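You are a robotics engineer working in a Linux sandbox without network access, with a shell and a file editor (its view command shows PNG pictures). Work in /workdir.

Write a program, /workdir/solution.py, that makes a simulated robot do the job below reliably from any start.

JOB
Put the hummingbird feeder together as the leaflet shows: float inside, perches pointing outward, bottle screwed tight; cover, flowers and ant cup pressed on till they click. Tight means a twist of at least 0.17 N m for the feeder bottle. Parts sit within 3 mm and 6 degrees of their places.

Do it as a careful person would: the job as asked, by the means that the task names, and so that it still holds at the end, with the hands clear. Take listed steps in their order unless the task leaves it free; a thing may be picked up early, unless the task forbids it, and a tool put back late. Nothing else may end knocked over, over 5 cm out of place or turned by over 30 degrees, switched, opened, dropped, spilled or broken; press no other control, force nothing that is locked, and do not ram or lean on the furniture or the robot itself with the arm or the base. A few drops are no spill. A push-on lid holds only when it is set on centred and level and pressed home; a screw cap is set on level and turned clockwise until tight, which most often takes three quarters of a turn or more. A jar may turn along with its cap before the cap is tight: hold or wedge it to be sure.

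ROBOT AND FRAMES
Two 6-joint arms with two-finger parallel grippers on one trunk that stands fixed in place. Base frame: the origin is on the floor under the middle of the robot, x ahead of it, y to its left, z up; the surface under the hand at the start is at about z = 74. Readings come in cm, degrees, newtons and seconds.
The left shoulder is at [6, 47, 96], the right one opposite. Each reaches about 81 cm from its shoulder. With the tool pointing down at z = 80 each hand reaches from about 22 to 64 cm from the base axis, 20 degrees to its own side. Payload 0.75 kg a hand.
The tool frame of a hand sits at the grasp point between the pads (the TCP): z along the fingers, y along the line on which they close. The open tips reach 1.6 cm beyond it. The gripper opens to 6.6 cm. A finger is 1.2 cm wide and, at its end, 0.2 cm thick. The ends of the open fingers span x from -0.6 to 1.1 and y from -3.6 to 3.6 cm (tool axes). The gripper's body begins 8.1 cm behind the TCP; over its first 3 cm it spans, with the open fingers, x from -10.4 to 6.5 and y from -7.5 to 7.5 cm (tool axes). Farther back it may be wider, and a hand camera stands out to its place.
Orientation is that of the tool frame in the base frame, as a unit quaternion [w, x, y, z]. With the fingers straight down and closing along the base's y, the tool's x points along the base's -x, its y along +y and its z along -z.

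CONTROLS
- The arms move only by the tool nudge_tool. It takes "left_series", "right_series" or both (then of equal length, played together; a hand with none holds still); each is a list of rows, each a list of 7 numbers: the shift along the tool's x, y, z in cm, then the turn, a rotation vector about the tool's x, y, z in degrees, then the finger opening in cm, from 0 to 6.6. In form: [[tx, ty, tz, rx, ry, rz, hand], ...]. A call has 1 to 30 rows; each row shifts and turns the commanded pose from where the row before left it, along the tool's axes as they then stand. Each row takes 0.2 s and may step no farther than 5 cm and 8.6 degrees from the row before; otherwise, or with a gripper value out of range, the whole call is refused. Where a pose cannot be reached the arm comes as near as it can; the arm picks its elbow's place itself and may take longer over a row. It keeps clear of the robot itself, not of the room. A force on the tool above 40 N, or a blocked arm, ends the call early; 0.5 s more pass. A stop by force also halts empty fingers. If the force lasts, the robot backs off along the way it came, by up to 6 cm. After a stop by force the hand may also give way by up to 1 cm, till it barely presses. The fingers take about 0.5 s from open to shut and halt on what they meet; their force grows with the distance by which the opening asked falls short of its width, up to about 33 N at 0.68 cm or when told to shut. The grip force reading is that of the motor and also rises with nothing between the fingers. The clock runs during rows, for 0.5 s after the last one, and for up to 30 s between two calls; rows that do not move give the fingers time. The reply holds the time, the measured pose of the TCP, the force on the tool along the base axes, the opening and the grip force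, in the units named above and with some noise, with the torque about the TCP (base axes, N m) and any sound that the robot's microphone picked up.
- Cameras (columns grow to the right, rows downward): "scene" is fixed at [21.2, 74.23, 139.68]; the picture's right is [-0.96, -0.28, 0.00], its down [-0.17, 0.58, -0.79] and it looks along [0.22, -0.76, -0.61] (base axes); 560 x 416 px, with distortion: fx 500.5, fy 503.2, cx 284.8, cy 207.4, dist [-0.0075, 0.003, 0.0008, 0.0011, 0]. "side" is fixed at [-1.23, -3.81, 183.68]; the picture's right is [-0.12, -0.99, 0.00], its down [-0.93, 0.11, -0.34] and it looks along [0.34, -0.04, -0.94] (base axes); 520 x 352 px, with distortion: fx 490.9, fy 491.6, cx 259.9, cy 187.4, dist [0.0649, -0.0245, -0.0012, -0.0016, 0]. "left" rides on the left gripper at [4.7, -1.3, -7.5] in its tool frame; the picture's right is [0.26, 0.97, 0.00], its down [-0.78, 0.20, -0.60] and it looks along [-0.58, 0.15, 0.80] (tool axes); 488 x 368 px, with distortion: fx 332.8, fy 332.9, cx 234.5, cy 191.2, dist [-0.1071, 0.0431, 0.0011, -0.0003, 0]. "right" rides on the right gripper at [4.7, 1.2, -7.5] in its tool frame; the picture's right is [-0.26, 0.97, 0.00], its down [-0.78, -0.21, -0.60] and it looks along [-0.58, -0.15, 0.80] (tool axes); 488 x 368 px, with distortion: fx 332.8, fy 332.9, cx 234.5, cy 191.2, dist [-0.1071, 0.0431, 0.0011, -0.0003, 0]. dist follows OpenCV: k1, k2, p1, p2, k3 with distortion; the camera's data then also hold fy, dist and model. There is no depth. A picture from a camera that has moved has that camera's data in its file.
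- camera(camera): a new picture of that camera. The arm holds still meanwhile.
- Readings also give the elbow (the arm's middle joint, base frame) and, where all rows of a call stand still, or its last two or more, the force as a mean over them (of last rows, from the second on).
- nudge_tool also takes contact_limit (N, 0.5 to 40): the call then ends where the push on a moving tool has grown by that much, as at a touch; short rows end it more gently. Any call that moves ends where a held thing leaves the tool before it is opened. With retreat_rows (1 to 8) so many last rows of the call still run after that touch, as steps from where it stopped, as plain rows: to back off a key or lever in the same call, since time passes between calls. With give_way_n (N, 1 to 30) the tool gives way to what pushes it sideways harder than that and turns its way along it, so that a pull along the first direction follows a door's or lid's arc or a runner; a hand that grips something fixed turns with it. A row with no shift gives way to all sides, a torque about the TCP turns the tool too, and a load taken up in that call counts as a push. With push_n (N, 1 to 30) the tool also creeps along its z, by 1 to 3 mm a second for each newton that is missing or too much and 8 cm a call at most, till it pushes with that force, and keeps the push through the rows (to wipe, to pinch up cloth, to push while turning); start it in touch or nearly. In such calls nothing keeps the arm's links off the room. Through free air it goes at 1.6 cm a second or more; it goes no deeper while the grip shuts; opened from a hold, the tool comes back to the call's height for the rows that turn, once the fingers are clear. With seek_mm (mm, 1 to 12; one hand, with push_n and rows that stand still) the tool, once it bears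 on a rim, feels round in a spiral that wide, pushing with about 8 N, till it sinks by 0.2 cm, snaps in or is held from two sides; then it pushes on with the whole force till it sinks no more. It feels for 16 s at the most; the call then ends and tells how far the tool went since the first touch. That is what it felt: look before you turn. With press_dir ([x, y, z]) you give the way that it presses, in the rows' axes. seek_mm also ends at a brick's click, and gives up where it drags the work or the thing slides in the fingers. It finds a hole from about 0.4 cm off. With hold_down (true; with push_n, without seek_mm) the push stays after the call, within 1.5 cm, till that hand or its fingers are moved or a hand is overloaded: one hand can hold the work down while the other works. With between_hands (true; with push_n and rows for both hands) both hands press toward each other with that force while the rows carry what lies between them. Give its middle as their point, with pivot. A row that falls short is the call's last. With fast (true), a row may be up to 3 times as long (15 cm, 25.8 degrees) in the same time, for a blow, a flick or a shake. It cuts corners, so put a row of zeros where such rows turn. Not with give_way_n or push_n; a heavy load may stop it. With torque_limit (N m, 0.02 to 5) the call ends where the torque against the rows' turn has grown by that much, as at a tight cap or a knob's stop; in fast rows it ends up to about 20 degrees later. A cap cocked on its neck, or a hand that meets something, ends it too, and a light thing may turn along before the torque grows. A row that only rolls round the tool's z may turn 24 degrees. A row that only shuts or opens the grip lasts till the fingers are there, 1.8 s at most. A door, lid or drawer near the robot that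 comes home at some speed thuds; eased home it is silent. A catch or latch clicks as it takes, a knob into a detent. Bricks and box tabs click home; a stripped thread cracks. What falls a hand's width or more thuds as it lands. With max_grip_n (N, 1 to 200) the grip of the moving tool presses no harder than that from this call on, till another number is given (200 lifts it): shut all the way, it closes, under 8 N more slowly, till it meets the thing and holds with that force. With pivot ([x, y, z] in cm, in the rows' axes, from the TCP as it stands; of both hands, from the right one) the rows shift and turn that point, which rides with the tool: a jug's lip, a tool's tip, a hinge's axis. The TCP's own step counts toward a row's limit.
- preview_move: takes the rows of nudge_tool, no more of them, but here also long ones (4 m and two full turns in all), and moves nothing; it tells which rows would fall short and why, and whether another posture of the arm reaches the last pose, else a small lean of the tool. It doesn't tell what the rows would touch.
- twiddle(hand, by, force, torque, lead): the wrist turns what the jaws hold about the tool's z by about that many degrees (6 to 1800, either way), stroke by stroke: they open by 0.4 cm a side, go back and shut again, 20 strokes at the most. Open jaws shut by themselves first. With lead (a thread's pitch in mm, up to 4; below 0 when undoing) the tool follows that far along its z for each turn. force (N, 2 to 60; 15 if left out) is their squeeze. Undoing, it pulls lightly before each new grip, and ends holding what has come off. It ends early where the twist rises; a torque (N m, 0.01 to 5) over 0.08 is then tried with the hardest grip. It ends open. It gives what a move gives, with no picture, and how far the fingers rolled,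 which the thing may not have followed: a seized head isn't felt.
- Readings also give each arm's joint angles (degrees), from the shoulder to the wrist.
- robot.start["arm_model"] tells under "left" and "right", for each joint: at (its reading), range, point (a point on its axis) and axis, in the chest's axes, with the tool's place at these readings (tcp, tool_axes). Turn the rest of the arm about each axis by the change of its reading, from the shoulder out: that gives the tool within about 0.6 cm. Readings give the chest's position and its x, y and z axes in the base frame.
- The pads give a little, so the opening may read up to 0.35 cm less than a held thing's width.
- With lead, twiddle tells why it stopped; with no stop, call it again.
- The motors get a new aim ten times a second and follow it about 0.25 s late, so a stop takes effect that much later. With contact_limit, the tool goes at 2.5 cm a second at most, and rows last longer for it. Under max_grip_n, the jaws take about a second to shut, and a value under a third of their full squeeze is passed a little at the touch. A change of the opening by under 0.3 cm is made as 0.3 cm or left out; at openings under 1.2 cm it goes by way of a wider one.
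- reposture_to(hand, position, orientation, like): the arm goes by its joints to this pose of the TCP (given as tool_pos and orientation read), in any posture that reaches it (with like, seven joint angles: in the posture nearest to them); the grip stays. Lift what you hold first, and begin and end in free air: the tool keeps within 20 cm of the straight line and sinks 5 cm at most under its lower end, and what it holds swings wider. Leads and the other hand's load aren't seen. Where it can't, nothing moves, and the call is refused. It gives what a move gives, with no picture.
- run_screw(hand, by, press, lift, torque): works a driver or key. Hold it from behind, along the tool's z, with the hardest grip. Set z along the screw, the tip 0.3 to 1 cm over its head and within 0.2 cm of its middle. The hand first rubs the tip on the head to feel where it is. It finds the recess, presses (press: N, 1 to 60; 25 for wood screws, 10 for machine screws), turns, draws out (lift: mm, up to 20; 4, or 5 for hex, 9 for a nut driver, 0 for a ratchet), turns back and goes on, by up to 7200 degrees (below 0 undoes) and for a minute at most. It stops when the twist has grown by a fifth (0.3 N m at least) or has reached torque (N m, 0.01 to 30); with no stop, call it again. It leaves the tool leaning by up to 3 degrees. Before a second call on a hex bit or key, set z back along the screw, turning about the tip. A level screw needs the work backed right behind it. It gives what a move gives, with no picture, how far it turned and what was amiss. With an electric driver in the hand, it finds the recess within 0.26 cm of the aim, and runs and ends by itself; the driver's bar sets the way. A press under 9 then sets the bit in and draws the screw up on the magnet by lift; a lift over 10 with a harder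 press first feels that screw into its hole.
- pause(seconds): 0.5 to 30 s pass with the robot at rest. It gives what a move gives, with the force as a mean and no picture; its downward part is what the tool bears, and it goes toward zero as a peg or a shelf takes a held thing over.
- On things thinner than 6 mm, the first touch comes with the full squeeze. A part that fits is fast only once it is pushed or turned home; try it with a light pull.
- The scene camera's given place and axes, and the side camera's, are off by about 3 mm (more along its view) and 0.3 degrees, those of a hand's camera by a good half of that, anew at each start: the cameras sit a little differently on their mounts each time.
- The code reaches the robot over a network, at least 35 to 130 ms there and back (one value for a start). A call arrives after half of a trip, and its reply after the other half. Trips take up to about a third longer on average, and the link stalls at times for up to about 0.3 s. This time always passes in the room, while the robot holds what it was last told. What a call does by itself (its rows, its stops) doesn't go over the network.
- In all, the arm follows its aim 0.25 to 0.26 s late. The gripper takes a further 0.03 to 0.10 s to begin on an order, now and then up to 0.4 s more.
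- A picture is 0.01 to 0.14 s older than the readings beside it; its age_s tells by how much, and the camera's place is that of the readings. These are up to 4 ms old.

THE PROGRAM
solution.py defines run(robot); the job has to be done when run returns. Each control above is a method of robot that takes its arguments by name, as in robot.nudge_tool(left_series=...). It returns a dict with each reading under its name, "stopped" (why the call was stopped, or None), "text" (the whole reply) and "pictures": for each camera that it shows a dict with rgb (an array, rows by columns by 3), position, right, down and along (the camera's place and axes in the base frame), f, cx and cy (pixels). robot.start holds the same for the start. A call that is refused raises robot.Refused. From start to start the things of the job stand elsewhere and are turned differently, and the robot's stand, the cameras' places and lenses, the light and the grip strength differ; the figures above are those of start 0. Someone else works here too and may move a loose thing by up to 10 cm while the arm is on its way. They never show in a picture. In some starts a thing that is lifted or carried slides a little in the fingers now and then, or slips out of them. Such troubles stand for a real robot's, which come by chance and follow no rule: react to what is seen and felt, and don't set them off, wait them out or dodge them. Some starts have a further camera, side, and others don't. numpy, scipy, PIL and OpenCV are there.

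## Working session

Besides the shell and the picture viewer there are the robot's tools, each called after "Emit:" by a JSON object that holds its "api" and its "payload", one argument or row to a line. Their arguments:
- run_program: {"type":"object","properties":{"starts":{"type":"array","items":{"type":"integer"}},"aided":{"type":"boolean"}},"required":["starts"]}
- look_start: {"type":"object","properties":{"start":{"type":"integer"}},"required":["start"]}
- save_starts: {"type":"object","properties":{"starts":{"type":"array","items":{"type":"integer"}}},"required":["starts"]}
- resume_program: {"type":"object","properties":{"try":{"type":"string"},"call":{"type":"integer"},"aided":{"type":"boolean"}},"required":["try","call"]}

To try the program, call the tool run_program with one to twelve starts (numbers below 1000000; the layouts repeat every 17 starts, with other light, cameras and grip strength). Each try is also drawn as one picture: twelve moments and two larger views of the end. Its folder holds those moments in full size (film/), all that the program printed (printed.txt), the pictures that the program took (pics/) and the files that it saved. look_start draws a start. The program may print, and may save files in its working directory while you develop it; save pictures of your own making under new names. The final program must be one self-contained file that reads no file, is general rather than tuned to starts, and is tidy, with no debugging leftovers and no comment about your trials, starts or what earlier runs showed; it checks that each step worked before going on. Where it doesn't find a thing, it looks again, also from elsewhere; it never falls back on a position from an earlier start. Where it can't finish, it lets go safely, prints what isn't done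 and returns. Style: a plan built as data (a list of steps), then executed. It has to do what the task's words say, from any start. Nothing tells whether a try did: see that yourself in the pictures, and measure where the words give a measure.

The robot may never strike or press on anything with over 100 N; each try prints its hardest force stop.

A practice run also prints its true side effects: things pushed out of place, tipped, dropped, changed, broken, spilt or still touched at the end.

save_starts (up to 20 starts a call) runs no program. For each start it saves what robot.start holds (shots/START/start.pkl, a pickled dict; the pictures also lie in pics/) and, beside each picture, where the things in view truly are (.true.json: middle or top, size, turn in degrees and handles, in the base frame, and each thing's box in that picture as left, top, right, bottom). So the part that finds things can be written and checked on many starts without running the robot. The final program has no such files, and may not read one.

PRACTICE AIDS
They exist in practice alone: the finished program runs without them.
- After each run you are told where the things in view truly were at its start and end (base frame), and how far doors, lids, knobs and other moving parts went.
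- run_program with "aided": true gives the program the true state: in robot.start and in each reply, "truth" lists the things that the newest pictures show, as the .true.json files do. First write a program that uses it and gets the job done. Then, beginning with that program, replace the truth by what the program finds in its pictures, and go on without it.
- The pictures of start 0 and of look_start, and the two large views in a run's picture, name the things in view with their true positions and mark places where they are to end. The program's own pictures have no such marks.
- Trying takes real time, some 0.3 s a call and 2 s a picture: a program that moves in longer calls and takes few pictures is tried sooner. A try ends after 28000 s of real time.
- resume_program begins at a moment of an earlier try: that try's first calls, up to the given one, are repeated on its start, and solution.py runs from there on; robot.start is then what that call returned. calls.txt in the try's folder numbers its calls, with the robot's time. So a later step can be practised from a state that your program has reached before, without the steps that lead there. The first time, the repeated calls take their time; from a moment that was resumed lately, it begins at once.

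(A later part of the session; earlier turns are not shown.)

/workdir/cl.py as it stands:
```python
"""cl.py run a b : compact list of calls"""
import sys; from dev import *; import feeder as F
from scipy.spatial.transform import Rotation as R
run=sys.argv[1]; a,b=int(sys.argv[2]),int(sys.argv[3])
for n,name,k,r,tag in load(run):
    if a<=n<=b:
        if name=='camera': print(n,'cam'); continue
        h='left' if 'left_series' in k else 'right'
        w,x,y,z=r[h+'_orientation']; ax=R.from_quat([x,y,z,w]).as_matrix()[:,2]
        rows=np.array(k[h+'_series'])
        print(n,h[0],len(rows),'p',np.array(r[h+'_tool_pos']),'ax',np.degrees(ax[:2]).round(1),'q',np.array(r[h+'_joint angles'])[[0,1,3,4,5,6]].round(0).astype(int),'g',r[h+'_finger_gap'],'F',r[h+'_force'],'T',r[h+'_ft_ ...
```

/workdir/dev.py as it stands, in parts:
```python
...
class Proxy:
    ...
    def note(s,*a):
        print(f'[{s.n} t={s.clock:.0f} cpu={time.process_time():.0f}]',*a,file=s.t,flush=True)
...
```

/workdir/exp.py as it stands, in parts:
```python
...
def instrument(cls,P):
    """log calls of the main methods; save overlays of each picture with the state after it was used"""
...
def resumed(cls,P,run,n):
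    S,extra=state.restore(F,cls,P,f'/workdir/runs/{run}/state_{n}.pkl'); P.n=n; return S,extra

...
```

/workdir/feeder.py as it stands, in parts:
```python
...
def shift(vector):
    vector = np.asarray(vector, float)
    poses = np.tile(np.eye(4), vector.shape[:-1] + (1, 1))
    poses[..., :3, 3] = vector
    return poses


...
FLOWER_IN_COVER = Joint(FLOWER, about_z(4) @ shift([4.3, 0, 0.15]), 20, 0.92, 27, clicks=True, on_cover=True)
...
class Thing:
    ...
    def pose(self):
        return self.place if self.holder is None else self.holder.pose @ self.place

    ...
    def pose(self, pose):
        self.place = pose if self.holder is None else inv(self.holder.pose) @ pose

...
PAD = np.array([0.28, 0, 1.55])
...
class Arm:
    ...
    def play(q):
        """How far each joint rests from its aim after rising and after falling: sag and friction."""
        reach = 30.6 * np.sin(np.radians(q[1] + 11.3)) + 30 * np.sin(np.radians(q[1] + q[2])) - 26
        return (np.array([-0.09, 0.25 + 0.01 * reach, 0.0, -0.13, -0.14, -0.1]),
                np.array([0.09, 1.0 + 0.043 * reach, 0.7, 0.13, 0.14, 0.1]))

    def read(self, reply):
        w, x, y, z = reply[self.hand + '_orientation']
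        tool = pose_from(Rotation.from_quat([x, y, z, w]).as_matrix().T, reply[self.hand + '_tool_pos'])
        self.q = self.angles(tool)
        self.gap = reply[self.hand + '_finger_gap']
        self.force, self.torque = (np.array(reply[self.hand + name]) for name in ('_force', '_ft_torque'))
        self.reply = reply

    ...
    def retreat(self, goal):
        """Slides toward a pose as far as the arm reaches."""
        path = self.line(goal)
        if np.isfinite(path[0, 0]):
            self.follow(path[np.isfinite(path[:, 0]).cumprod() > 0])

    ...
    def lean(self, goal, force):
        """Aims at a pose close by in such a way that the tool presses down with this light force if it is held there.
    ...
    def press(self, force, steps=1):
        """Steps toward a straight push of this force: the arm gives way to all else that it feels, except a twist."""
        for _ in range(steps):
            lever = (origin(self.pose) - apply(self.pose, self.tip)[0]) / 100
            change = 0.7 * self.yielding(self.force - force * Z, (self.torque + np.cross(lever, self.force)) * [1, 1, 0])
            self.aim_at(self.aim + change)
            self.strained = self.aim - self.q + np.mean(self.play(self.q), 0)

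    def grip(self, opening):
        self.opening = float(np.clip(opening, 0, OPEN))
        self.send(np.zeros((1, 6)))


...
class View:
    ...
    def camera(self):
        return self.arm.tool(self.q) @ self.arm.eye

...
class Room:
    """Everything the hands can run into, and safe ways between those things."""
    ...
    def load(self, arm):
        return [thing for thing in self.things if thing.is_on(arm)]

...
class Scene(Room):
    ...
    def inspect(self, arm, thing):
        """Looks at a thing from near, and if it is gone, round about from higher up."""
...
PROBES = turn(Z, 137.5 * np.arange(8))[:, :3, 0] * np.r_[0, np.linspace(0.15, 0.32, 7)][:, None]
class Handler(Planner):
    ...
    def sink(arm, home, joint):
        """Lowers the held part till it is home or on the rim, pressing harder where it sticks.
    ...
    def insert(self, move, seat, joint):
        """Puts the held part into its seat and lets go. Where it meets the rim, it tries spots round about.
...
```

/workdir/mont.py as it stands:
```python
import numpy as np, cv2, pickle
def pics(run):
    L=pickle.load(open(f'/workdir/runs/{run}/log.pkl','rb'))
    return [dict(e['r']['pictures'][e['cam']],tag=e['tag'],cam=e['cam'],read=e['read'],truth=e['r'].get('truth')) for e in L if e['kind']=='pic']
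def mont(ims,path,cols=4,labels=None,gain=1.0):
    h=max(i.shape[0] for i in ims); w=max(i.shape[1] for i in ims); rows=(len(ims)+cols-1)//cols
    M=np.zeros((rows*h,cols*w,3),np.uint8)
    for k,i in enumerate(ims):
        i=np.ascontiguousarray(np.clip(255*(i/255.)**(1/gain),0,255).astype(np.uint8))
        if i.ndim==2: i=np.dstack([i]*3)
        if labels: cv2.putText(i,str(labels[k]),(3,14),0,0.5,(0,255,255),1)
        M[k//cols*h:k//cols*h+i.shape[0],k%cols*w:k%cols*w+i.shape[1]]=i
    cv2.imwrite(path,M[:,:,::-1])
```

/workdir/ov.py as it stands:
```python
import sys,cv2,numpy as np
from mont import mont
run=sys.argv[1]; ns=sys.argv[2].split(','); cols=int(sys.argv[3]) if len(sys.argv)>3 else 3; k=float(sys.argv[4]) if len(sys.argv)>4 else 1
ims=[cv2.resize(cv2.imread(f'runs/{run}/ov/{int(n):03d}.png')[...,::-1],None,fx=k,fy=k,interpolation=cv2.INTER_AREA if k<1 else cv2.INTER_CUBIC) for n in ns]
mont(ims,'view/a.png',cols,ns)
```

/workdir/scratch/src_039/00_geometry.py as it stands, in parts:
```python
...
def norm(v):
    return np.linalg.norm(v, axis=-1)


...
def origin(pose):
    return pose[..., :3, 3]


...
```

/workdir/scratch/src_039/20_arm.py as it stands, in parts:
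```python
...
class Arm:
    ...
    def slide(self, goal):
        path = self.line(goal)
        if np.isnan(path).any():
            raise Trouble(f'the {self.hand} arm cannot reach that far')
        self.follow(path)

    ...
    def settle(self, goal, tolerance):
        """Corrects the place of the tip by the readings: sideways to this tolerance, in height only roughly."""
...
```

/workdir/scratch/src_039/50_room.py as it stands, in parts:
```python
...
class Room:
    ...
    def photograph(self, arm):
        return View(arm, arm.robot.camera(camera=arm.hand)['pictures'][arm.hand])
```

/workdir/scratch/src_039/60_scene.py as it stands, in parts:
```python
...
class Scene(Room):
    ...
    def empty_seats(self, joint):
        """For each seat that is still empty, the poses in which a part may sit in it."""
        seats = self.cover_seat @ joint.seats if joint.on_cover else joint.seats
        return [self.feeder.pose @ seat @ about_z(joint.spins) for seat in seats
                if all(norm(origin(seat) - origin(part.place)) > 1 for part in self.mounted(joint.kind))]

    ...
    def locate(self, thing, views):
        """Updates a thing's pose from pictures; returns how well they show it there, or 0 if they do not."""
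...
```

```bash
cd /workdir && cat src/70_planner.py
```

```text
# ---------------------------------------------------------------- choosing arm, grasp and goal

HOVER = 5.0
OVER_BOTTLE = 19.0
WRIST_SWEEP = 16.0
RELAY_COST = 4.0


@cache
def grasps(kind):
    """All poses of the tool on a part in which the fingers fit round it, and the grip of each."""
    poses, grips = [], []
    for grip in kind.grips:
        across = unit(np.cross(Z + 1e-6 * Y, grip.axes))
        frames = np.array([pose_from([x, y, np.cross(x, y)], grip.centre) for x, y in zip(across, grip.axes)])
        tools = frames[:, None, None] @ turn(Y, np.arange(-180, 180, grip.step))[:, None] @ about_z(2) @ shift(grip.depth * Z - PAD)
        tools = tools.reshape(-1, 4, 4)
        for gap in (grip.width + 0.4, grip.gap):
            hand = np.vstack([finger(gap, side, z) for side in (-1, 1) for z in np.arange(1.6, -6, -0.3)] + [HAND_BODY])
            tools = tools[kind.bulk.distance(apply(tools, hand)).min(1) > 0.02]
        poses += list(tools)
        grips += [grip] * len(tools)
    return np.array(poses), grips


@dataclass
class Goals:
    """The poses in which a thing may end, the height from which it is lowered and the force that presses it home."""
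    poses: np.ndarray
    lift: float
    force: float = 0

    @classmethod
    def of(cls, joint, poses):
        return cls(poses, joint.depth + 2.3, joint.force)


@dataclass
class Move:
    """One carry: an arm takes a thing with a grasp and brings it to a goal, a seat or a spot on the table.

    A part that is let go over the table comes to `rest` in a pose of its own.
    """
    cost: float
    arm: Arm = None
    thing: Thing = None
    grasp: np.ndarray = None
    grip: Grip = None
    goal: np.ndarray = None
    rest: np.ndarray = None
    source: np.ndarray = None


class Planner(Scene):
    """Weighs up the ways of bringing a part somewhere; poses of the tool that have led to trouble are `shunned`."""

    def __init__(self, robot):
        super().__init__(robot)
        self.shunned = []

    @staticmethod
    def strain(arm, tools):
        """How awkward these poses of the tool are: far from upright or near the ends of the joints' travel."""
        tilt = angle_between(axis_of(tools), -Z)
        cost = np.full(tilt.shape, np.inf)
        cost[tilt < 62] = (tilt[tilt < 62] / 28) ** 2 + 2 * near_ends(arm.solve(tools[tilt < 62]), [10, 12, 25, 40, 15, 25])
        return cost

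    def effort(self, arm, tools, grips, lift, obstacles):
        """The cost of having the tool in these poses, with room to come and go, to shut and to lift the part."""
        cost, mounted = self.strain(arm, tools), [thing for thing in obstacles if thing.holder is self.feeder]
        for pose in self.shunned:
            cost += 4 * (norm(origin(tools) - origin(pose)) < 2) * (np.sum(tools[..., :3, :3] * pose[:3, :3], (-2, -1)) > 2.9)
        for grip in set(grips):
            chosen = np.isfinite(cost) & [other is grip for other in grips]
            _, first, same = np.unique(np.int32(np.round(tools[chosen][:, :3].reshape(-1, 12) * 50 + 0.123)), axis=0,
                                       return_index=True, return_inverse=True)
            poses, room, risk = tools[chosen][first], np.ones(len(first)), 0
            checks = [(way, grip.gap, obstacles, 0) for way in
                      (poses, poses @ shift(-2 * Z), poses @ shift(-HOVER * Z), shift(lift * Z) @ poses)]
            for way, gap, things, margin in checks + [(poses, grip.width, mounted, 0.24)] * bool(mounted):
                postures = arm.solve(way)
                risk = np.maximum(risk, 8 * near_ends(postures, [4, 5, 14, 10, 5, 8]))
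                room[np.isinf(risk)] = 0
                for part in np.array_split(np.flatnonzero(room > 0.1), 1 + len(poses) // 200):
                    room[part] = np.minimum(room[part], self.clearance(arm, postures[part], gap, things) - margin)
            cost[chosen] += np.where(room > 0.1, 2 * (1 - room) ** 2 + risk, np.inf)[same.ravel()]
        return cost

    def fetching(self, arm, thing):
        """The cost of each grasp on a thing where it lies."""
        poses, grips = grasps(thing.kind)
        others = [other for other in self.obstacles(arm) if other is not thing]
        return self.effort(arm, thing.pose @ poses, grips, 3, others) + [grip.cost for grip in grips]

    def seating(self, arm, thing, goals, chosen):
        """The cost of each goal with each chosen grasp; a part is best pointed toward the camera and pressed from above."""
        poses, grips = grasps(thing.kind)
        tools = goals.poses[:, None] @ poses[chosen]
        unseen = np.maximum(0.2 - origin(inv(poses[chosen]))[:, 0], 0)
        aslant = (goals.force + 5) / 32 * (angle_between(axis_of(tools), -Z) / 30) ** 4
        points = apply(goals.poses, np.vstack([thing.kind.bulk.points, self.load_points(thing)]))
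        cramped = self.room_for(points, self.obstacles(thing, arm, self.feeder)[1:]) < 0.4
        cost = self.effort(arm, tools, [grips[k] for k in chosen], goals.lift, self.obstacles(thing, arm))
        return np.where(cramped[:, None], np.inf, cost + unseen + aslant)

    def direct(self, thing, goals):
        """The best single carry of a thing to one of the goals."""
        poses, grips = grasps(thing.kind)
        best = Move(np.inf)
        for arm in self.arms:
            fetch = np.where([grip.firm for grip in grips], self.fetching(arm, thing), np.inf)
            usable = np.flatnonzero(fetch < min(best.cost, fetch.min() + 6))
            if len(usable):
                cost = fetch[usable] + self.seating(arm, thing, goals, usable)
                goal, index = least(cost)
                if cost.min() < best.cost:
                    best = Move(cost.min(), arm, thing, poses[usable[index]], grips[usable[index]], goals.poses[goal])
        return best

    def free_spots(self, spared, inset, step=2):
        """Spots on the table top and the free room round each."""
        spots = grid(np.arange(max(self.table[0, 0], 20) + inset, self.table[1, 0] - inset, step),
                     np.arange(self.table[0, 1] + inset, self.table[1, 1] - inset, step), [TABLE])
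        spots = spots[[self.on_table_top(spot) for spot in spots]]
        room = np.full(len(spots), 99.0)
        for obstacle in self.obstacles(*spared)[2:]:
            hull = cv2.convexHull(np.float32(apply(obstacle.pose, obstacle.kind.bulk.points)[:, :2]))
            room = np.minimum(room, [-cv2.pointPolygonTest(hull, tuple(map(float, spot[:2])), True) for spot in spots])
        return spots, room

    def places_for(self, thing):
        """Free places on the table: the poses in which to let a thing go, those it comes to rest in, and their cost."""
        kind = thing.kind
        spots, room = self.free_spots([thing], 5 + kind.looks.radius)
        crowded = np.maximum(kind.looks.radius + 6 - room, 0) ** 2 / 8 + np.where(room < kind.looks.radius + 1.5, np.inf, 0)
        crowded += norm(spots - thing.centre) / 60
        reach = np.array([stretch(arm, spots, 48) for arm in self.arms])
        chosen = {index for score in (*reach, reach.sum(0)) for index in spread_out(spots, score + crowded, 2, 5)}
        if not chosen:
            raise Trouble(f'there is no room for the {kind.name}')
        places = [(spots[index], crowded[index], yaw, drop) for index in chosen for yaw in about_z(12) for drop in kind.drops]
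        let_go, resting = (on_table(kind, np.array([shift(spot) @ yaw @ drop[k] @ shift(-kind.looks.centre)
                                                    for spot, _, yaw, drop in places])) for k in (0, 1))
        return let_go, resting, np.array([crowd + angle_between(drop[0][2, :3], drop[1][2, :3]) / 40 for _, crowd, _, drop in places])

    def over_table(self, arm, kind, places):
        """The likely cost of each grasp on a part in each of these free places."""
        poses, grips = grasps(kind)
        hands = np.array([apply(pose, np.vstack([finger(grip.gap, -1, 1.6), finger(grip.gap, 1, 1.6), HAND_BODY]))
                          for pose, grip in zip(poses, grips)])
        levels, same = np.unique(places[:, 2].round(3), axis=0, return_inverse=True)
        lowest = (hands @ levels[:, :3].T + levels[:, 3] - TABLE - np.r_[np.zeros(12), np.full(len(HAND_BODY), 0.6)][:, None]).min(1)
        place, index = np.nonzero(lowest.T[same.ravel()] > 0.15)
        cost = np.full((len(places), len(poses)), np.inf)
        cost[place, index] = self.strain(arm, places[place] @ poses[index]) + 1.5
        return cost

    def relay(self, thing, goals):
        """The best first carry of a series that lays a part down and takes it anew till it can go to a goal.

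        Series are first weighed as on a bare table; the best is checked against the obstacles, till one holds.
        """
        poses, grips = grasps(thing.kind)
        *places, penalty = self.places_for(thing)
        firm, seat = np.flatnonzero([grip.firm for grip in grips]), np.full((2, len(grips)), np.inf)
        for k, arm in enumerate(self.arms):
            seat[k, firm] = self.seating(arm, thing, goals, firm).min(0)
        fetch, extra = np.array([self.fetching(arm, thing) for arm in self.arms]), [grip.cost for grip in grips]
        put, take = costs = np.float32([[self.over_table(arm, thing.kind, each) for arm in self.arms] for each in places])
        checked = set()
        while True:
            held = seat
            for _ in range(3):
                onward = penalty + RELAY_COST + (take + (held + extra)[:, None]).min((0, 2))
                held = np.minimum(seat, (put + onward[:, None]).min(1))
            total = fetch[:, None] + put + onward[:, None]
            if np.isinf(total.min()):
                return Move(np.inf)
            k, place, index = least(total)
            best = Move(total.min(), self.arms[k], thing, poses[index], grips[index], places[0][place], places[1][place])
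            series = set()
            for _ in range(3):
                taker, index = least(take[:, place] + held + extra)
                series |= {(0, k, place), (1, taker, place)}
                if seat[taker, index] <= held[taker, index]:
                    break
                k, place = taker, (put[taker, :, index] + onward).argmin()
            if series <= checked:
                return best
            for stage, k, place in series - checked:
                row, arm = costs[stage, k, place], self.arms[k]
                few = np.flatnonzero(np.isfinite(row))
                row[few] = self.effort(arm, places[stage][place] @ poses[few], [grips[i] for i in few], 3, self.obstacles(thing, arm))
            checked |= series

    def next_move(self, things, goals):
        """A good carry for one of the things: straight to a goal if that is easy enough."""
        best = Move(np.inf)
        for plan, good_enough in ((self.direct, 3), (self.relay, 12)):
            for thing in sorted(things, key=lambda thing: norm(thing.centre - self.feeder.centre)):
                best = min(best, plan(thing, goals), key=lambda move: move.cost)
                if best.cost < good_enough:
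                    break
            if best.cost < 8:
                break
        return best

    def clearing(self, things, goals):
        """The carry that lays aside another loose part, if that keeps the hands from these things or their goals."""
        def gap(other):
            return min(other.distance(thing.centre[None])[0] for thing in (*things, self.feeder))

        for other in sorted((part for kind in PARTS[1:] for part in self.loose(kind) if part not in things), key=gap)[:4]:
            self.things.remove(other)
            freed = self.next_move(things, goals).arm
            self.things.append(other)
            if freed:
                _, resting, cost = self.places_for(other)
                move = self.direct(other, Goals(resting[cost < cost.min() + 1], 3))
                move.rest = move.goal
                return move
        return Move(np.inf)

    def site_cost(self, spots, joints):
        """A rough measure of how hard it is to put on these kinds of part while the feeder stands on the spots."""
        onto, cost = np.array([stretch(arm, spots, 51) for arm in self.arms]), np.zeros(len(spots))
        for part in (part for joint in joints for part in self.loose(joint.kind)):
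            fetch = np.array([stretch(arm, part.centre, 55) for arm in self.arms])
            cost += np.minimum((fetch[:, None] + onto).min(0) - fetch.min(), onto.min(0) + 2 * RELAY_COST)
        if BOTTLE_IN_NECK in joints:
            above = shift(spots * [1, 1, 0] + (TABLE + OVER_BOTTLE + 1) * Z) @ DOWN @ about_z(2)[:, None]
            cost += np.min([30 * stretch(arm, spots, 53) + 50 * np.isnan(arm.solve(above)[..., 0]).all(0) for arm in self.arms], 0)
            cost += 20 * np.maximum(WRIST_SWEEP - self.room_for(origin(above[0])[:, None] + 4 * Z, self.furniture[2:]), 0)
        return cost

    def hindrance(self, site, joints):
        """How much is in the way of the hands at the empty seats while the feeder stands in this pose."""
        home, self.feeder.pose, cost = self.feeder.pose, site, 0
        for joint in joints:
            part, firm = Thing(joint.kind, site), np.flatnonzero([grip.firm for grip in grasps(joint.kind)[1]])
            for poses in self.empty_seats(joint):
                easiest = min(self.seating(arm, part, Goals.of(joint, poses[::3]), firm).min() for arm in self.arms)
                cost += np.clip(easiest - RELAY_COST, 0, 40)
        self.feeder.pose = home
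        return cost

    def hems_in(self, joints):
        """Whether a part that is still to come lies close by the feeder where no hand gets at it."""
        near = [part for joint in joints for part in self.loose(joint.kind) if norm(part.centre - self.feeder.centre) < 14]
        return any(all(np.isinf(self.fetching(arm, part)).all() for arm in self.arms) for part in near)

    def better_site(self, joints, later):
        """The carry of the feeder to a place that suits the joints better; its cost is net of that gain.

        Those that come `later` count only as far as they would spare it a second carry.
        """
        feeder = self.feeder
        spots, room = self.free_spots([feeder], 9, step=1)
        headroom = self.room_for(spots[:, None] + 12 * Z, self.furniture[2:] + self.tall_things(feeder))
        cramped = np.where(room > 9.6, np.square(np.maximum([13 - room, 18 - headroom, 33 - spots[:, 0]], 0)).sum(0) / 4, np.inf)
        spots, cramped = np.vstack([spots, feeder.centre]), np.r_[cramped, 0]
        afterwards = self.site_cost(spots, later)
        cost = self.site_cost(spots, joints) + cramped + np.minimum(afterwards - (afterwards + cramped).min(), 3 * RELAY_COST)
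        staying = self.hindrance(feeder.pose, joints) + 80 * self.hems_in(joints) if self.feeder_stands_flat() else 500
        cost = cost[:-1] - cost[-1] - staying
        best = Move(np.inf)
        for index in spread_out(spots, cost, 8, 4):
            if cost[index] < min(best.cost - 1, -RELAY_COST):
                move = self.direct(feeder, Goals(shift(spots[index]) @ about_z(12), 3))
                if move.cost + cost[index] < best.cost:
                    move.cost += cost[index] + self.hindrance(move.goal, joints)
                    best = min(best, move, key=lambda move: move.cost)
        return best


def least(costs):
    """The indices of the least entry."""
    return np.unravel_index(costs.argmin(), costs.shape)


def near_ends(postures, margins):
    """A cost that grows to 1 for each joint as it crosses its margin to an end of its travel."""
    inside = np.maximum(1 - np.minimum(postures - JOINT_LOW, JOINT_HIGH - postures) / margins, 0)
    return np.nan_to_num(np.square(inside).sum(-1), nan=np.inf, posinf=np.inf)


def distance_from(arm, spots):
    return norm((spots - arm.shoulder)[..., :2])


def stretch(arm, spots, easy):
    """A cost that grows as spots lie farther from an arm's shoulder than is easy, or very close to it."""
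    distance = distance_from(arm, spots)
    return (distance - np.clip(distance, 43, easy)) ** 2 / 50


def spread_out(spots, cost, count, apart):
    """The indices of the cheapest few spots that lie well apart."""
    chosen = []
    for index in np.argsort(cost)[:np.isfinite(cost).sum()]:
        if len(chosen) < count and all(norm(spots[index] - spots[other]) >= apart for other in chosen):
            chosen.append(index)
    return chosen
```

```bash
cd /workdir && cat > e5.py <<'E'
from exp import *
def go(robot):
    V=json.load(open('/workdir/variant.json'))
    P=Proxy(robot); instrument(Assembler,P); S,_=resumed(Assembler,P,V['run'],V['state']); P.n=V['call']
    arm=S.arms[V['arm']]
    for a in S.arms: a.read(robot.start); a.aim=a.q-np.mean(a.play(a.q),0)
    arm.aim=arm.q-arm.play(arm.q)[0]; arm.tip=PAD+1.7*Z; J=FLOWER_IN_COVER
    def truth(tag):
        P.camera(camera=arm.hand); P.note(tag,dict(arm.sounds),[(t['centre'],t['tilt']) for t in P.truth if t['name']=='feeder flower' and t['centre'][2]>76.5])
    truth('start'); arm.grip(3.8); truth('open'); arm.grip(0); truth('shut'); home=arm.pose
    n=arm.sounds['snap']
    for f in (6,9,12,15,18,21,24,27):
        arm.press(f); arm.press(f); P.note('press',arm.force,arm.pose[2,3],dict(arm.sounds))
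        if arm.sounds['snap']>n: break
    arm.lean(arm.pose,0); truth('pressed')
    if arm.sounds['snap']==n:
        for lift in (0.5,1.4):
            arm.retreat(shift(lift*Z)@home); truth('lifted'); h,c=S.sink(arm,home,J); truth('sunk')
            if c: break
    arm.grip(3.8); truth('end')
E
echo '{"run":"039_start164","state":141,"call":268,"arm":1}' > variant.json
cat > solution.py <<'E'
import sys; sys.path.insert(0,'/workdir')
from e5 import *
def run(robot): go(robot)
E
python -c "
from feeder import *
import inspect; print(inspect.getsource(Room.__init__))"; ls runs/039_start164/state_*
```

```text
    def __init__(self, robot):
        self.arms = [Arm(robot, 'left'), Arm(robot, 'right')]
        self.things = []
        self.furniture = [fixture('table', (-50, 150), (-150, 150), (0, TABLE)),
                          fixture('platform', (-30, 18.5), (-64, 64), (0, 83.6))]
        self.random = np.random.default_rng(0)

runs/039_start164/state_0.pkl
runs/039_start164/state_103.pkl
runs/039_start164/state_141.pkl
runs/039_start164/state_271.pkl
runs/039_start164/state_305.pkl
runs/039_start164/state_350.pkl
runs/039_start164/state_380.pkl
runs/039_start164/state_398.pkl
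runs/039_start164/state_459.pkl
runs/039_start164/state_501.pkl
runs/039_start164/state_539.pkl
runs/039_start164/state_605.pkl
runs/039_start164/state_651.pkl
runs/039_start164/state_70.pkl
runs/039_start164/state_704.pkl
runs/039_start164/state_769.pkl
runs/039_start164/state_775.pkl
```

Emit:
{"api": "resume_program", "payload": {
  "try": "039_start164",
  "call": 268,
  "aided": true
}}

```text
start 164: the program ran to its end; ended at 410 s after 65 calls; force stops 0; side effects: hum cover is still touched; picture: runs/040_start164/film.png
truly, at the start (base frame, cm): feeder base middle [39.2, 1.9, 75.3], turned -136.0 degrees; feeder float middle [36.4, 26.9, 74.9], turned -102.0 degrees; feeder perch middle [38.1, -23.6, 75.3], turned 166.0 degrees; feeder perch middle [60.3, -17.8, 74.5], turned 157.0 degrees; feeder perch middle [36.0, -40.1, 74.5], turned -83.0 degrees; feeder perch middle [53.8, -27.1, 74.5], turned -89.0 degrees; feeder cover middle [32.6, 43.5, 75.5], turned -149.0 degrees; feeder flower middle [26.3, 23.4, 75.2], turned 151.0 degrees; feeder flower middle [57.3, 41.4, 75.2], turned -146.0 degrees; feeder flower middle [24.1, 3.4, 75.2], turned 174.0 degrees; feeder flower middle [37.9, 18.8, 75.2], turned -107.0 degrees; feeder bottle middle [46.1, -15.5, 80.3], turned -90.0 degrees; ant cup middle [45.6, -27.5, 75.9], turned 105.0 degrees; perch block middle [33.8, -22.8, 74.9], turned -100.0 degrees; bottle block middle [46.1, -15.5, 74.9], turned -90.0 degrees; flower block middle [48.5, 29.0, 74.8], turned -90.0 degrees
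truly, at the end (base frame, cm): feeder base middle [39.4, 1.4, 75.3], turned -135.0 degrees; feeder float middle [39.4, 1.5, 75.3], turned 51.0 degrees; feeder perch middle [38.1, -23.6, 75.3], turned 166.0 degrees; feeder perch middle [60.3, -17.8, 74.5], turned 157.0 degrees; feeder perch middle [36.0, -40.1, 74.5], turned -83.0 degrees; feeder perch middle [53.8, -27.1, 74.5], turned -89.0 degrees; feeder cover middle [39.4, 1.4, 77.5], turned -45.0 degrees; feeder flower middle [26.3, 23.4, 75.2], turned 151.0 degrees; feeder flower middle [57.3, 41.4, 75.2], turned -146.0 degrees; feeder flower middle [36.4, -1.5, 77.6], turned 44.0 degrees; feeder flower middle [37.9, 18.8, 75.2], turned -107.0 degrees; feeder bottle middle [46.1, -15.5, 80.3], turned -90.0 degrees; ant cup middle [45.6, -27.5, 75.9], turned 105.0 degrees; bottle block middle [46.1, -15.5, 74.9], turned -90.0 degrees; perch block middle [33.8, -22.8, 74.9], turned -100.0 degrees; feeder leaflet middle [65.3, 8.3, 87.3], turned -90.0 degrees
```

```bash
cd /workdir && cut -c1-420 runs/040_start164/log.txt
```

```text
[269 t=354 cpu=1] start {'None': 20} [([36.3, -1.3, 77.6], 4)]
[271 t=355 cpu=1] open {'None': 21} [([36.4, -1.4, 77.6], 0)]
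[272 t=356 cpu=1] grip right 2.1 [-1.5 -2.   2.6] 33.0
[273 t=356 cpu=1] shut {'None': 22} [([36.3, -1.2, 77.6], 1)]
[275 t=358 cpu=1] press [-1.9 -1.6  5.9] 78.85346343962695 {'None': 24}
[277 t=360 cpu=1] press [-0.1 -0.5  6.6] 78.85624897878385 {'None': 26}
[279 t=362 cpu=1] press [-1.2 -1.1 11.5] 78.8462664562032 {'None': 28}
[281 t=364 cpu=1] press [-0.2 -1.1 13.8] 78.8462664562032 {'None': 30}
[283 t=366 cpu=1] press [ 0.8  2.6 17.6] 78.8362701111804 {'None': 32}
[285 t=368 cpu=1] press [ 0.4  0.4 19.7] 78.83482015214814 {'None': 34}
[287 t=370 cpu=1] press [ 0.9  0.6 27.3] 78.82778219452601 {'None': 36}
[289 t=372 cpu=1] press [-0.1 -0.8 24.9] 78.82776682663702 {'None': 38}
[291 t=373 cpu=1] pressed {'None': 39} [([36.3, -1.2, 77.6], 1)]
[293 t=374 cpu=1] lifted {'None': 40} [([36.2, -1.2, 78.0], 1)]
[306 t=387 cpu=1] SINK -0.03 snapped 0 -0.06,-0.05,0.20/0,-1,0 0.04,0.07,-0.02/0,1,3 0.04,0.07,-0.02/0,0,8 -0.00,0.02,-0.00/-2,-2,2 -0.00,0.03,-0.02/0,0,14 -0.01,0.02,-0.02/-1,-3,9 -0.01,0.03,-0.02/0,0,18 -0.02,0.03,-0.03/-2,-4,18 -0.03,0.02,-0.03/-0,-1,19 -0.02,0.03,-0.04/-0,1,25 -0.02,0.03,-0.04/-1,2,26 -0.03,0.04,-0.03/-1,-0,28 0.01,0.02,-0.01/0,-0,7
[307 t=387 cpu=1] sunk {'None': 53} [([36.3, -1.2, 77.6], 1)]
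[309 t=388 cpu=1] lifted {'None': 54} [([36.3, -1.1, 79.2], 1)]
[330 t=409 cpu=1] SINK -0.03 snapped 0 -0.07,-0.07,1.49/-2,-3,0 0.02,0.07,1.32/0,-0,0 -0.05,-0.03,1.15/-2,-2,-0 -0.11,-0.11,0.87/-3,-3,1 -0.08,-0.11,0.66/-1,-2,1 -0.08,-0.09,0.35/-1,-2,1 0.04,0.08,0.22/-0,-0,1 0.04,0.06,0.20/-1,-1,1 0.06,0.11,-0.00/-1,-0,2 0.06,0.11,-0.01/-0,0,5 0.05,0.11,-0.01/-1,-2,6 0.04,0.11,-0.01/-1,-1,8 0.05,0.12,-0.02/0,1,16 0.05,0.11,-0.02/-0,-1,12 0.05,0.11,-0.02/-1,1,13 0.04,0.12,-0.03/-0,-
[331 t=409 cpu=1] sunk {'None': 75} [([36.3, -1.1, 77.6], 1)]
[333 t=410 cpu=1] end {'None': 76} [([36.4, -1.5, 77.6], 0)]
```

```bash
cd /workdir && cat > e5.py <<'E'
from exp import *
def go(robot):
    V=json.load(open('/workdir/variant.json'))
    P=Proxy(robot); instrument(Assembler,P); S,_=resumed(Assembler,P,V['run'],V['state']); P.n=V['call']
    arm=S.arms[V['arm']]
    for a in S.arms: a.read(robot.start); a.aim=a.q-np.mean(a.play(a.q),0)
    arm.aim=arm.q-arm.play(arm.q)[0]; arm.tip=PAD+1.7*Z; J=FLOWER_IN_COVER
    def truth(tag):
        P.camera(camera=arm.hand); P.note(tag,dict(arm.sounds),[(t['centre'],t['tilt']) for t in P.truth if t['name']=='feeder flower' and t['centre'][2]>76.5])
    arm.grip(3.8); arm.grip(0); truth('shut'); home=arm.pose
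    def attempt(home):
        for aside in PROBES[:5]:
            arm.settle(shift(aside+1.4*Z)@home,0.06); h,c=S.sink(arm,shift(aside)@home,J)
            if h<.5: break
            arm.retreat(shift(0.6*Z)@arm.pose)
        truth('sunk'); return c
    c=False
    for lift in (3,7,14):
        arm.retreat(shift(lift*Z)@home); truth('lifted %g'%lift); P.pause(seconds=2); arm.slide(shift(1.5*Z)@home)
        c=attempt(home)
        if c: break
    if not c:
        arm.retreat(shift(3*Z)@home); S.locate(S.feeder,[S.photograph(arm)])
        seats=[s[0] for s in S.empty_seats(J)]; seats.sort(key=lambda s:norm(origin(s)-origin(home)))
        home=shift(origin(seats[1])-origin(seats[0]))@home; arm.slide(shift(3*Z)@home); arm.slide(shift(1.5*Z)@home); attempt(home)
    arm.grip(3.8); truth('end')
E
```

```text
(no output)
```

Emit:
{"api": "resume_program", "payload": {
  "try": "039_start164",
  "call": 268,
  "aided": true
}}

```text
start 164: the program crashed; ended at 449 s after 93 calls; force stops 0; side effects: hum flower is still touched; picture: runs/041_start164/film.png
truly, at the start (base frame, cm): feeder base middle [39.2, 1.9, 75.3], turned -136.0 degrees; feeder float middle [36.4, 26.9, 74.9], turned -102.0 degrees; feeder perch middle [38.1, -23.6, 75.3], turned 166.0 degrees; feeder perch middle [60.3, -17.8, 74.5], turned 157.0 degrees; feeder perch middle [36.0, -40.1, 74.5], turned -83.0 degrees; feeder perch middle [53.8, -27.1, 74.5], turned -89.0 degrees; feeder cover middle [32.6, 43.5, 75.5], turned -149.0 degrees; feeder flower middle [26.3, 23.4, 75.2], turned 151.0 degrees; feeder flower middle [57.3, 41.4, 75.2], turned -146.0 degrees; feeder flower middle [24.1, 3.4, 75.2], turned 174.0 degrees; feeder flower middle [37.9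, 18.8, 75.2], turned -107.0 degrees; feeder bottle middle [46.1, -15.5, 80.3], turned -90.0 degrees; ant cup middle [45.6, -27.5, 75.9], turned 105.0 degrees; perch block middle [33.8, -22.8, 74.9], turned -100.0 degrees; bottle block middle [46.1, -15.5, 74.9], turned -90.0 degrees; flower block middle [48.5, 29.0, 74.8], turned -90.0 degrees
truly, at the end (base frame, cm): feeder base middle [39.3, 1.6, 75.3], turned -136.0 degrees; feeder float middle [39.3, 1.7, 75.3], turned 49.0 degrees; feeder perch middle [38.1, -23.6, 75.3], turned 166.0 degrees; feeder perch middle [60.3, -17.8, 74.5], turned 157.0 degrees; feeder perch middle [36.0, -40.1, 74.5], turned -83.0 degrees; feeder perch middle [53.8, -27.1, 74.5], turned -89.0 degrees; feeder cover middle [39.3, 1.6, 77.5], turned -46.0 degrees; feeder flower middle [26.3, 23.4, 75.2], turned 151.0 degrees; feeder flower middle [57.3, 41.4, 75.2], turned -146.0 degrees; feeder flower middle [36.1, -1.4, 80.3], turned 45.0 degrees; feeder flower middle [37.9, 18.8, 75.2], turned -107.0 degrees; feeder bottle middle [46.1, -15.5, 80.3], turned -90.0 degrees; ant cup middle [45.6, -27.5, 75.9], turned 105.0 degrees; bottle block middle [46.1, -15.5, 74.9], turned -90.0 degrees; perch block middle [33.8, -22.8, 74.9], turned -100.0 degrees; feeder leaflet middle [65.3, 8.3, 87.3], turned -90.0 degrees
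Traceback (most recent call last):
  File "solution.py", line 3, in run
    def run(robot): go(robot)
                    ~~^^^^^^^
  File "/workdir/e5.py", line 25, in go
    home=shift(origin(seats[1])-origin(seats[0]))@home; arm.slide(shift(3*Z)@home); arm.slide(shift(1.5*Z)@home); attempt(home)
                                                        ~~~~~~~~~^^^^^^^^^^^^^^^^^
  File "/workdir/feeder.py", line 515, in slide
    raise Trouble(f'the {self.hand} arm cannot reach that far')
feeder.Trouble: the right arm cannot reach that far
```

```bash
cd /workdir && cut -c1-130 runs/041_start164/log.txt; grep SINK runs/041_start164/log.txt | rev | cut -c1-150 | rev
```

```text
[270 t=356 cpu=0] grip right 2.12 [-1.5 -1.8  1.6] 33.1
[271 t=356 cpu=0] shut {'None': 22} [([36.3, -1.2, 77.6], 0)]
[273 t=358 cpu=0] lifted 3 {'None': 23} [([36.3, -1.2, 80.6], 1)]
[285 t=371 cpu=0] SINK 0.60 snapped 0 -0.01,0.09,1.26/0,-0,0 0.03,0.10,1.12/0,1,2 -0.00,0.06,1.08/1,1,1 -0.04,-0.03,0.75/-1,-2,-0 
[308 t=393 cpu=1] SINK -0.04 snapped 0 0.11,0.03,1.07/-2,-3,1 0.15,0.13,1.05/-1,1,1 0.05,-0.04,0.79/-2,-2,0 -0.01,-0.18,0.39/-2,-4
[309 t=393 cpu=1] sunk {'None': 57} [([36.3, -1.1, 77.6], 0)]
[311 t=395 cpu=1] lifted 7 {'None': 58} [([36.2, -1.2, 84.6], 0)]
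[334 t=420 cpu=1] SINK -0.05 snapped 0 0.04,0.09,1.13/-1,0,2 -0.00,0.01,0.84/-0,-1,1 0.02,0.10,0.52/1,0,-0 -0.01,0.03,0.12/0,-0,2 
[335 t=420 cpu=1] sunk {'None': 80} [([36.3, -1.1, 77.6], 1)]
[337 t=423 cpu=1] lifted 14 {'None': 81} [([36.2, -1.0, 91.4], 1)]
[358 t=448 cpu=1] SINK -0.03 snapped 0 -0.18,-0.20,0.84/-3,-3,1 -0.01,0.02,0.69/0,-0,1 -0.05,-0.08,0.58/1,1,2 -0.08,-0.07,0.24/0,-
[359 t=448 cpu=1] sunk {'None': 101} [([36.3, -1.1, 77.6], 0)]
[361 t=449 cpu=1] locate feeder 0.8430789840317222 [ 0.07 -0.13  0.07  0.11  0.22 -0.15] score 0.84 share 0.84 pts 336 ERR [-0.4  bash: rev: command not found
bash: rev: command not found
```

```bash
cd /workdir && python cl.py 039_start164 272 380 | grep snap | cut -c1-200; python cl.py 039_start163 140 420 | grep snap | cut -c1-200; python cl.py 039_start164 142 154 | cut -c1-200; grep SINK runs/041_start164/log.txt | cut -c1-900; python ov.py 039_start164 147,152,157,252 4; ls runs/041_start164/pics
```

```text
301 l 2 p [36.39  3.63 79.13] ax [ 2.3 -0.6] q [56 46 72 -2 61 10] g 2.3 F [-0.2, 1.4, 17.3] T [-0.09, 0.08, 0.0] snap 
346 l 2 p [42.06  3.46 79.03] ax [ 3.5 -0.2] q [ 51  53  57  -3  68 -84] g 2.3 F [0.1, 0.6, 16.8] T [0.09, 0.06, 0.03] snap 
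376 l 2 p [42.25 -2.71 79.16] ax [ 7.9 -5.5] q [55 61 42 -4 68 10] g 2.3 F [0.5, -1.4, 13.7] T [0.14, 0.2, -0.04] snap 
141 l 2 p [44.3  -4.41 79.54] ax [ 10.4 -12.6] q [54 61 42 -1 61 11] g 3.81 F [-2.6, 3.7, 21.0] T [-0.42, 0.23, -0.08] snap 
207 l 2 p [39.78 -3.55 79.25] ax [ 2.8 -8.3] q [56 59 45  3 67  6] g 2.3 F [-0.1, -0.2, 17.8] T [0.13, 0.07, 0.02] snap 
237 l 2 p [35.37 -7.77 79.78] ax [ 16.5 -14.5] q [ 65  52  60 -12  47  41] g 2.3 F [-1.3, 0.4, 16.2] T [0.13, -0.02, 0.04] snap 
335 l 2 p [ 40.66 -11.9   79.97] ax [  2.5 -37.1] q [ 54  60  50  34  39 -49] g 2.3 F [-2.5, 3.7, 16.7] T [-0.03, -0.05, -0.01] snap 
142 l 22 p [ 31.06  55.24 101.94] ax [1.2 2.1] q [-17 -18 117  -2  80 -17] g 5.2 F [2.2, 0.1, 1.2] T [-0.04, 0.03, 0.03]  
143 r 28 p [23.16  4.58 82.08] ax [4.9 0.2] q [ 73  46  65  -5  68 -85] g 3.8 F [-1.4, -3.0, 0.2] T [-0.01, 0.04, -0.02]  
144 cam
145 r 1 p [23.6   4.56 82.29] ax [ 4.6 -0.3] q [ 73  46  63  -5  69 -85] g 3.8 F [-0.6, -3.5, 1.2] T [0.05, -0.02, 0.02]  
146 r 3 p [23.53  4.69 79.91] ax [ 4.2 -0.2] q [ 73  49  64  -5  66 -84] g 3.8 F [0.1, 1.0, 1.6] T [-0.04, 0.01, -0.04]  
147 cam
148 r 3 p [23.63  4.46 77.21] ax [ 4.8 -0.7] q [ 73  51  65  -5  64 -84] g 3.8 F [-1.1, 0.0, 0.2] T [-0.05, 0.03, -0.02]  
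149 r 1 p [23.37  4.68 77.06] ax [ 5.1 -0.2] q [ 73  51  65  -6  63 -84] g 3.8 F [0.6, 2.2, -0.8] T [0.03, 0.01, 0.01]  
150 r 1 p [23.29  4.67 77.06] ax [ 4.9 -0.1] q [ 73  51  65  -5  63 -84] g 2.23 F [0.8, 3.3, -0.3] T [-0.05, -0.01, -0.01]  
151 r 4 p [23.38  4.61 80.21] ax [5.  0.1] q [ 73  48  65  -5  66 -84] g 2.23 F [1.3, 0.2, -1.0] T [0.05, -0.04, -0.02]  
152 cam
153 r 21 p [35.66  0.3  84.8 ] ax [ 4.2 -1.5] q [60 48 55 -4 76 34] g 2.2 F [-3.3, -4.9, -0.6] T [0.05, -0.06, -0.01]  
154 cam
[285 t=371 cpu=0] SINK 0.60 snapped 0 -0.01,0.09,1.26/0,-0,0 0.03,0.10,1.12/0,1,2 -0.00,0.06,1.08/1,1,1 -0.04,-0.03,0.75/-1,-2,-0 -0.02,-0.03,0.60/-2,-3,6 0.01,0.05,0.60/-2,-2,8 -0.01,-0.02,0.55/-3,-4,0
[308 t=393 cpu=1] SINK -0.04 snapped 0 0.11,0.03,1.07/-2,-3,1 0.15,0.13,1.05/-1,1,1 0.05,-0.04,0.79/-2,-2,0 -0.01,-0.18,0.39/-2,-4,-0 0.13,-0.00,0.13/0,2,1 0.13,-0.01,-0.01/-0,-0,4 0.14,-0.01,-0.02/-3,-4,5 0.16,0.02,-0.03/-1,-1,14 0.15,0.02,-0.02/1,0,12 0.15,0.02,-0.02/-1,-3,12 0.14,0.02,-0.03/-2,-2,14 0.15,0.03,-0.03/0,0,18 0.13,0.02,-0.03/-1,-2,19 0.13,0.02,-0.04/1,2,24 0.13,0.02,-0.04/0,0,26 0.13,0.03,-0.04/1,2,28 0.17,0.01,-0.03/-2,-1,7
[334 t=420 cpu=1] SINK -0.05 snapped 0 0.04,0.09,1.13/-1,0,2 -0.00,0.01,0.84/-0,-1,1 0.02,0.10,0.52/1,0,-0 -0.01,0.03,0.12/0,-0,2 0.01,0.07,-0.03/-1,-2,7 0.01,0.07,-0.04/-2,-4,10 0.03,0.10,-0.03/0,-1,13 0.03,0.10,-0.03/-1,-2,12 0.02,0.10,-0.03/-1,-1,10 0.03,0.11,-0.04/-1,-0,17 0.02,0.11,-0.04/-1,-3,18 0.01,0.10,-0.04/-1,-2,19 0.01,0.10,-0.04/-1,-0,23 0.01,0.11,-0.04/-1,-0,24 0.00,0.11,-0.05/1,2,29 0.03,0.09,-0.03/-2,-4,5
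[358 t=448 cpu=1] SINK -0.03 snapped 0 -0.18,-0.20,0.84/-3,-3,1 -0.01,0.02,0.69/0,-0,1 -0.05,-0.08,0.58/1,1,2 -0.08,-0.07,0.24/0,-0,2 -0.07,-0.09,0.02/-2,-2,2 -0.02,0.01,-0.01/-2,-2,4 -0.02,0.01,-0.02/-2,-1,6 -0.02,0.01,-0.02/-1,-1,9 -0.02,0.02,-0.02/-0,-1,11 -0.02,0.02,-0.03/-1,-2,15 -0.02,0.02,-0.03/0,1,18 -0.02,0.02,-0.03/-1,-2,17 -0.01,0.02,-0.03/-0,-0,18 -0.02,0.03,-0.03/2,2,25 -0.02,0.03,-0.04/0,0,27 -0.03,0.03,-0.03/-1,-2,24 -0.00,0.02,-0.02/2,3,8
305_right.json
305_right.png
307_right.json
307_right.png
345_right.json
345_right.png
347_right.json
347_right.png
372_right.json
372_right.png
374_right.json
374_right.png
397_right.json
397_right.png
399_right.json
399_right.png
```

View /workdir/view/a.png

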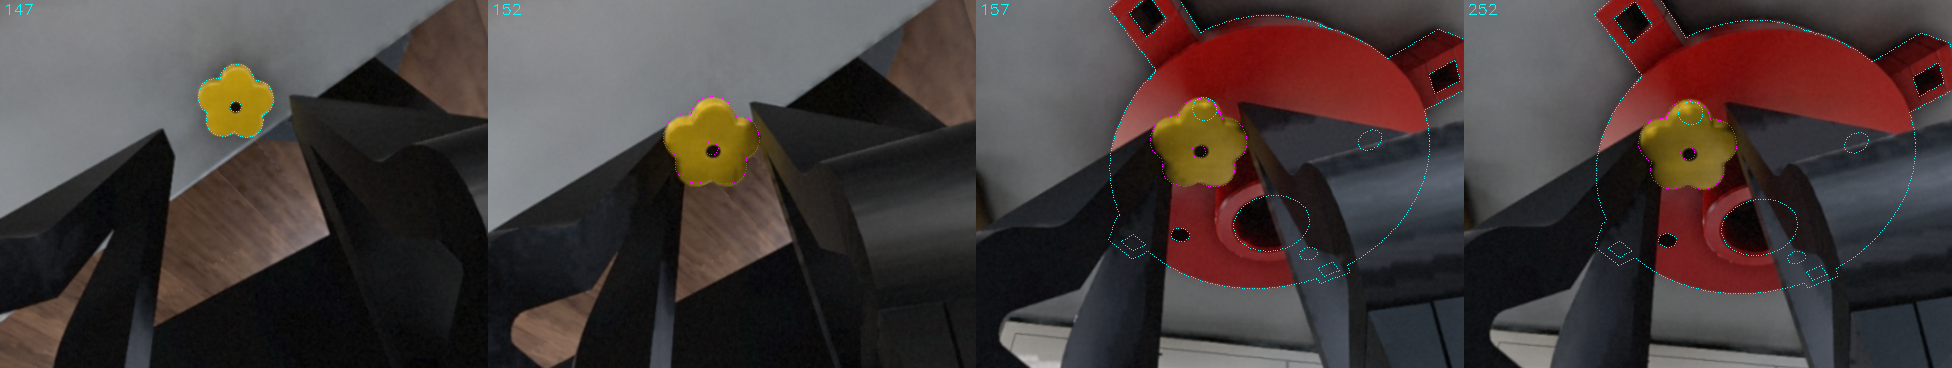

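```bash
cd /workdir && cat > e5.py <<'E'
from exp import *
def go(robot):
    V=json.load(open('/workdir/variant.json'))
    P=Proxy(robot); instrument(Assembler,P); S,_=resumed(Assembler,P,V['run'],V['state']); P.n=V['call']
    arm=S.arms[V['arm']]
    for a in S.arms: a.read(robot.start); a.aim=a.q-np.mean(a.play(a.q),0)
    arm.aim=arm.q-arm.play(arm.q)[0]; arm.tip=PAD+1.7*Z; J=FLOWER_IN_COVER
    def truth(tag):
        P.camera(camera=arm.hand); P.note(tag,dict(arm.sounds),[(t['centre'],t['tilt']) for t in P.truth if t['name']=='feeder flower' and t['centre'][2]>76.5],arm.pose[2,3])
    at=arm.pose; arm.grip(3.8); arm.retreat(shift(1.5*Z)@at); arm.slide(shift(.5*Z)@at); arm.settle(shift(.5*Z)@at,.1); arm.grip(0); truth('shut'); home=arm.pose
    def attempt(home):
        for aside in PROBES[:5]:
            arm.settle(shift(aside+1.4*Z)@home,0.06); h,c=S.sink(arm,shift(aside)@home,J)
            if h<.5: break
            arm.retreat(shift(0.6*Z)@arm.pose)
        truth('sunk'); return c
    h,c=S.sink(arm,home,J); truth('pressed')
    for lift in (1.5,7):
        if c: break
        arm.retreat(shift(lift*Z)@home); truth('lifted %g'%lift); arm.slide(shift(1.5*Z)@home)
        c=attempt(home)
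    arm.grip(3.8); truth('end')
E
```

```text
(no output)
```

Emit:
{"api": "resume_program", "payload": {
  "try": "039_start164",
  "call": 268,
  "aided": true
}}

```text
start 164: the program ran to its end; ended at 372 s after 22 calls; force stops 0; side effects: hum cover is still touched; picture: runs/042_start164/film.png
truly, at the start (base frame, cm): feeder base middle [39.2, 1.9, 75.3], turned -136.0 degrees; feeder float middle [36.4, 26.9, 74.9], turned -102.0 degrees; feeder perch middle [38.1, -23.6, 75.3], turned 166.0 degrees; feeder perch middle [60.3, -17.8, 74.5], turned 157.0 degrees; feeder perch middle [36.0, -40.1, 74.5], turned -83.0 degrees; feeder perch middle [53.8, -27.1, 74.5], turned -89.0 degrees; feeder cover middle [32.6, 43.5, 75.5], turned -149.0 degrees; feeder flower middle [26.3, 23.4, 75.2], turned 151.0 degrees; feeder flower middle [57.3, 41.4, 75.2], turned -146.0 degrees; feeder flower middle [24.1, 3.4, 75.2], turned 174.0 degrees; feeder flower middle [37.9, 18.8, 75.2], turned -107.0 degrees; feeder bottle middle [46.1, -15.5, 80.3], turned -90.0 degrees; ant cup middle [45.6, -27.5, 75.9], turned 105.0 degrees; perch block middle [33.8, -22.8, 74.9], turned -100.0 degrees; bottle block middle [46.1, -15.5, 74.9], turned -90.0 degrees; flower block middle [48.5, 29.0, 74.8], turned -90.0 degrees
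truly, at the end (base frame, cm): feeder base middle [39.3, 1.6, 75.3], turned -136.0 degrees; feeder perch middle [38.1, -23.6, 75.3], turned 166.0 degrees; feeder perch middle [60.3, -17.8, 74.5], turned 157.0 degrees; feeder perch middle [36.0, -40.1, 74.5], turned -83.0 degrees; feeder perch middle [53.8, -27.1, 74.5], turned -89.0 degrees; feeder cover middle [39.3, 1.6, 77.5], turned -47.0 degrees; feeder flower middle [26.3, 23.4, 75.2], turned 151.0 degrees; feeder flower middle [57.3, 41.4, 75.2], turned -146.0 degrees; feeder flower middle [36.2, -1.2, 77.5], turned 44.0 degrees; feeder flower middle [37.9, 18.8, 75.2], turned -107.0 degrees; feeder bottle middle [46.1, -15.5, 80.3], turned -90.0 degrees; ant cup middle [45.6, -27.5, 75.9], turned 105.0 degrees; bottle block middle [46.1, -15.5, 74.9], turned -90.0 degrees; perch block middle [33.8, -22.8, 74.9], turned -100.0 degrees; feeder leaflet middle [65.3, 8.3, 87.3], turned -90.0 degrees; flower block middle [48.5, 29.0, 74.8], turned -90.0 degrees
```

```bash
cd /workdir && cut -c1-700 runs/042_start164/log.txt
```

```text
[277 t=362 cpu=0] grip right 2.17 [3.1 3.2 0.8] 33.3
[278 t=362 cpu=0] shut {'None': 29} [([36.3, -1.1, 77.6], 1)] 79.05463834505464
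[287 t=371 cpu=0] SINK -0.16 snapped 1 0.00,0.02,0.01/-1,-2,5 0.01,0.04,0.01/-2,-3,4 -0.01,0.03,0.01/-2,-3,5 0.00,0.07,-0.01/-2,-2,7 -0.01,0.07,-0.01/1,0,8 -0.01,0.07,-0.03/-0,-2,11 -0.02,0.07,-0.04/-1,-0,13 -0.05,0.04,-0.16/-1,-3,18 -0.09,-0.10,-0.13/-2,-3,1
[288 t=371 cpu=0] pressed {'None': 37, 'snap': 1} [([36.2, -1.2, 77.5], 1)] 78.91865607784035
[290 t=372 cpu=0] end {'None': 38, 'snap': 1} [([36.2, -1.2, 77.5], 0)] 78.90996774704534
```

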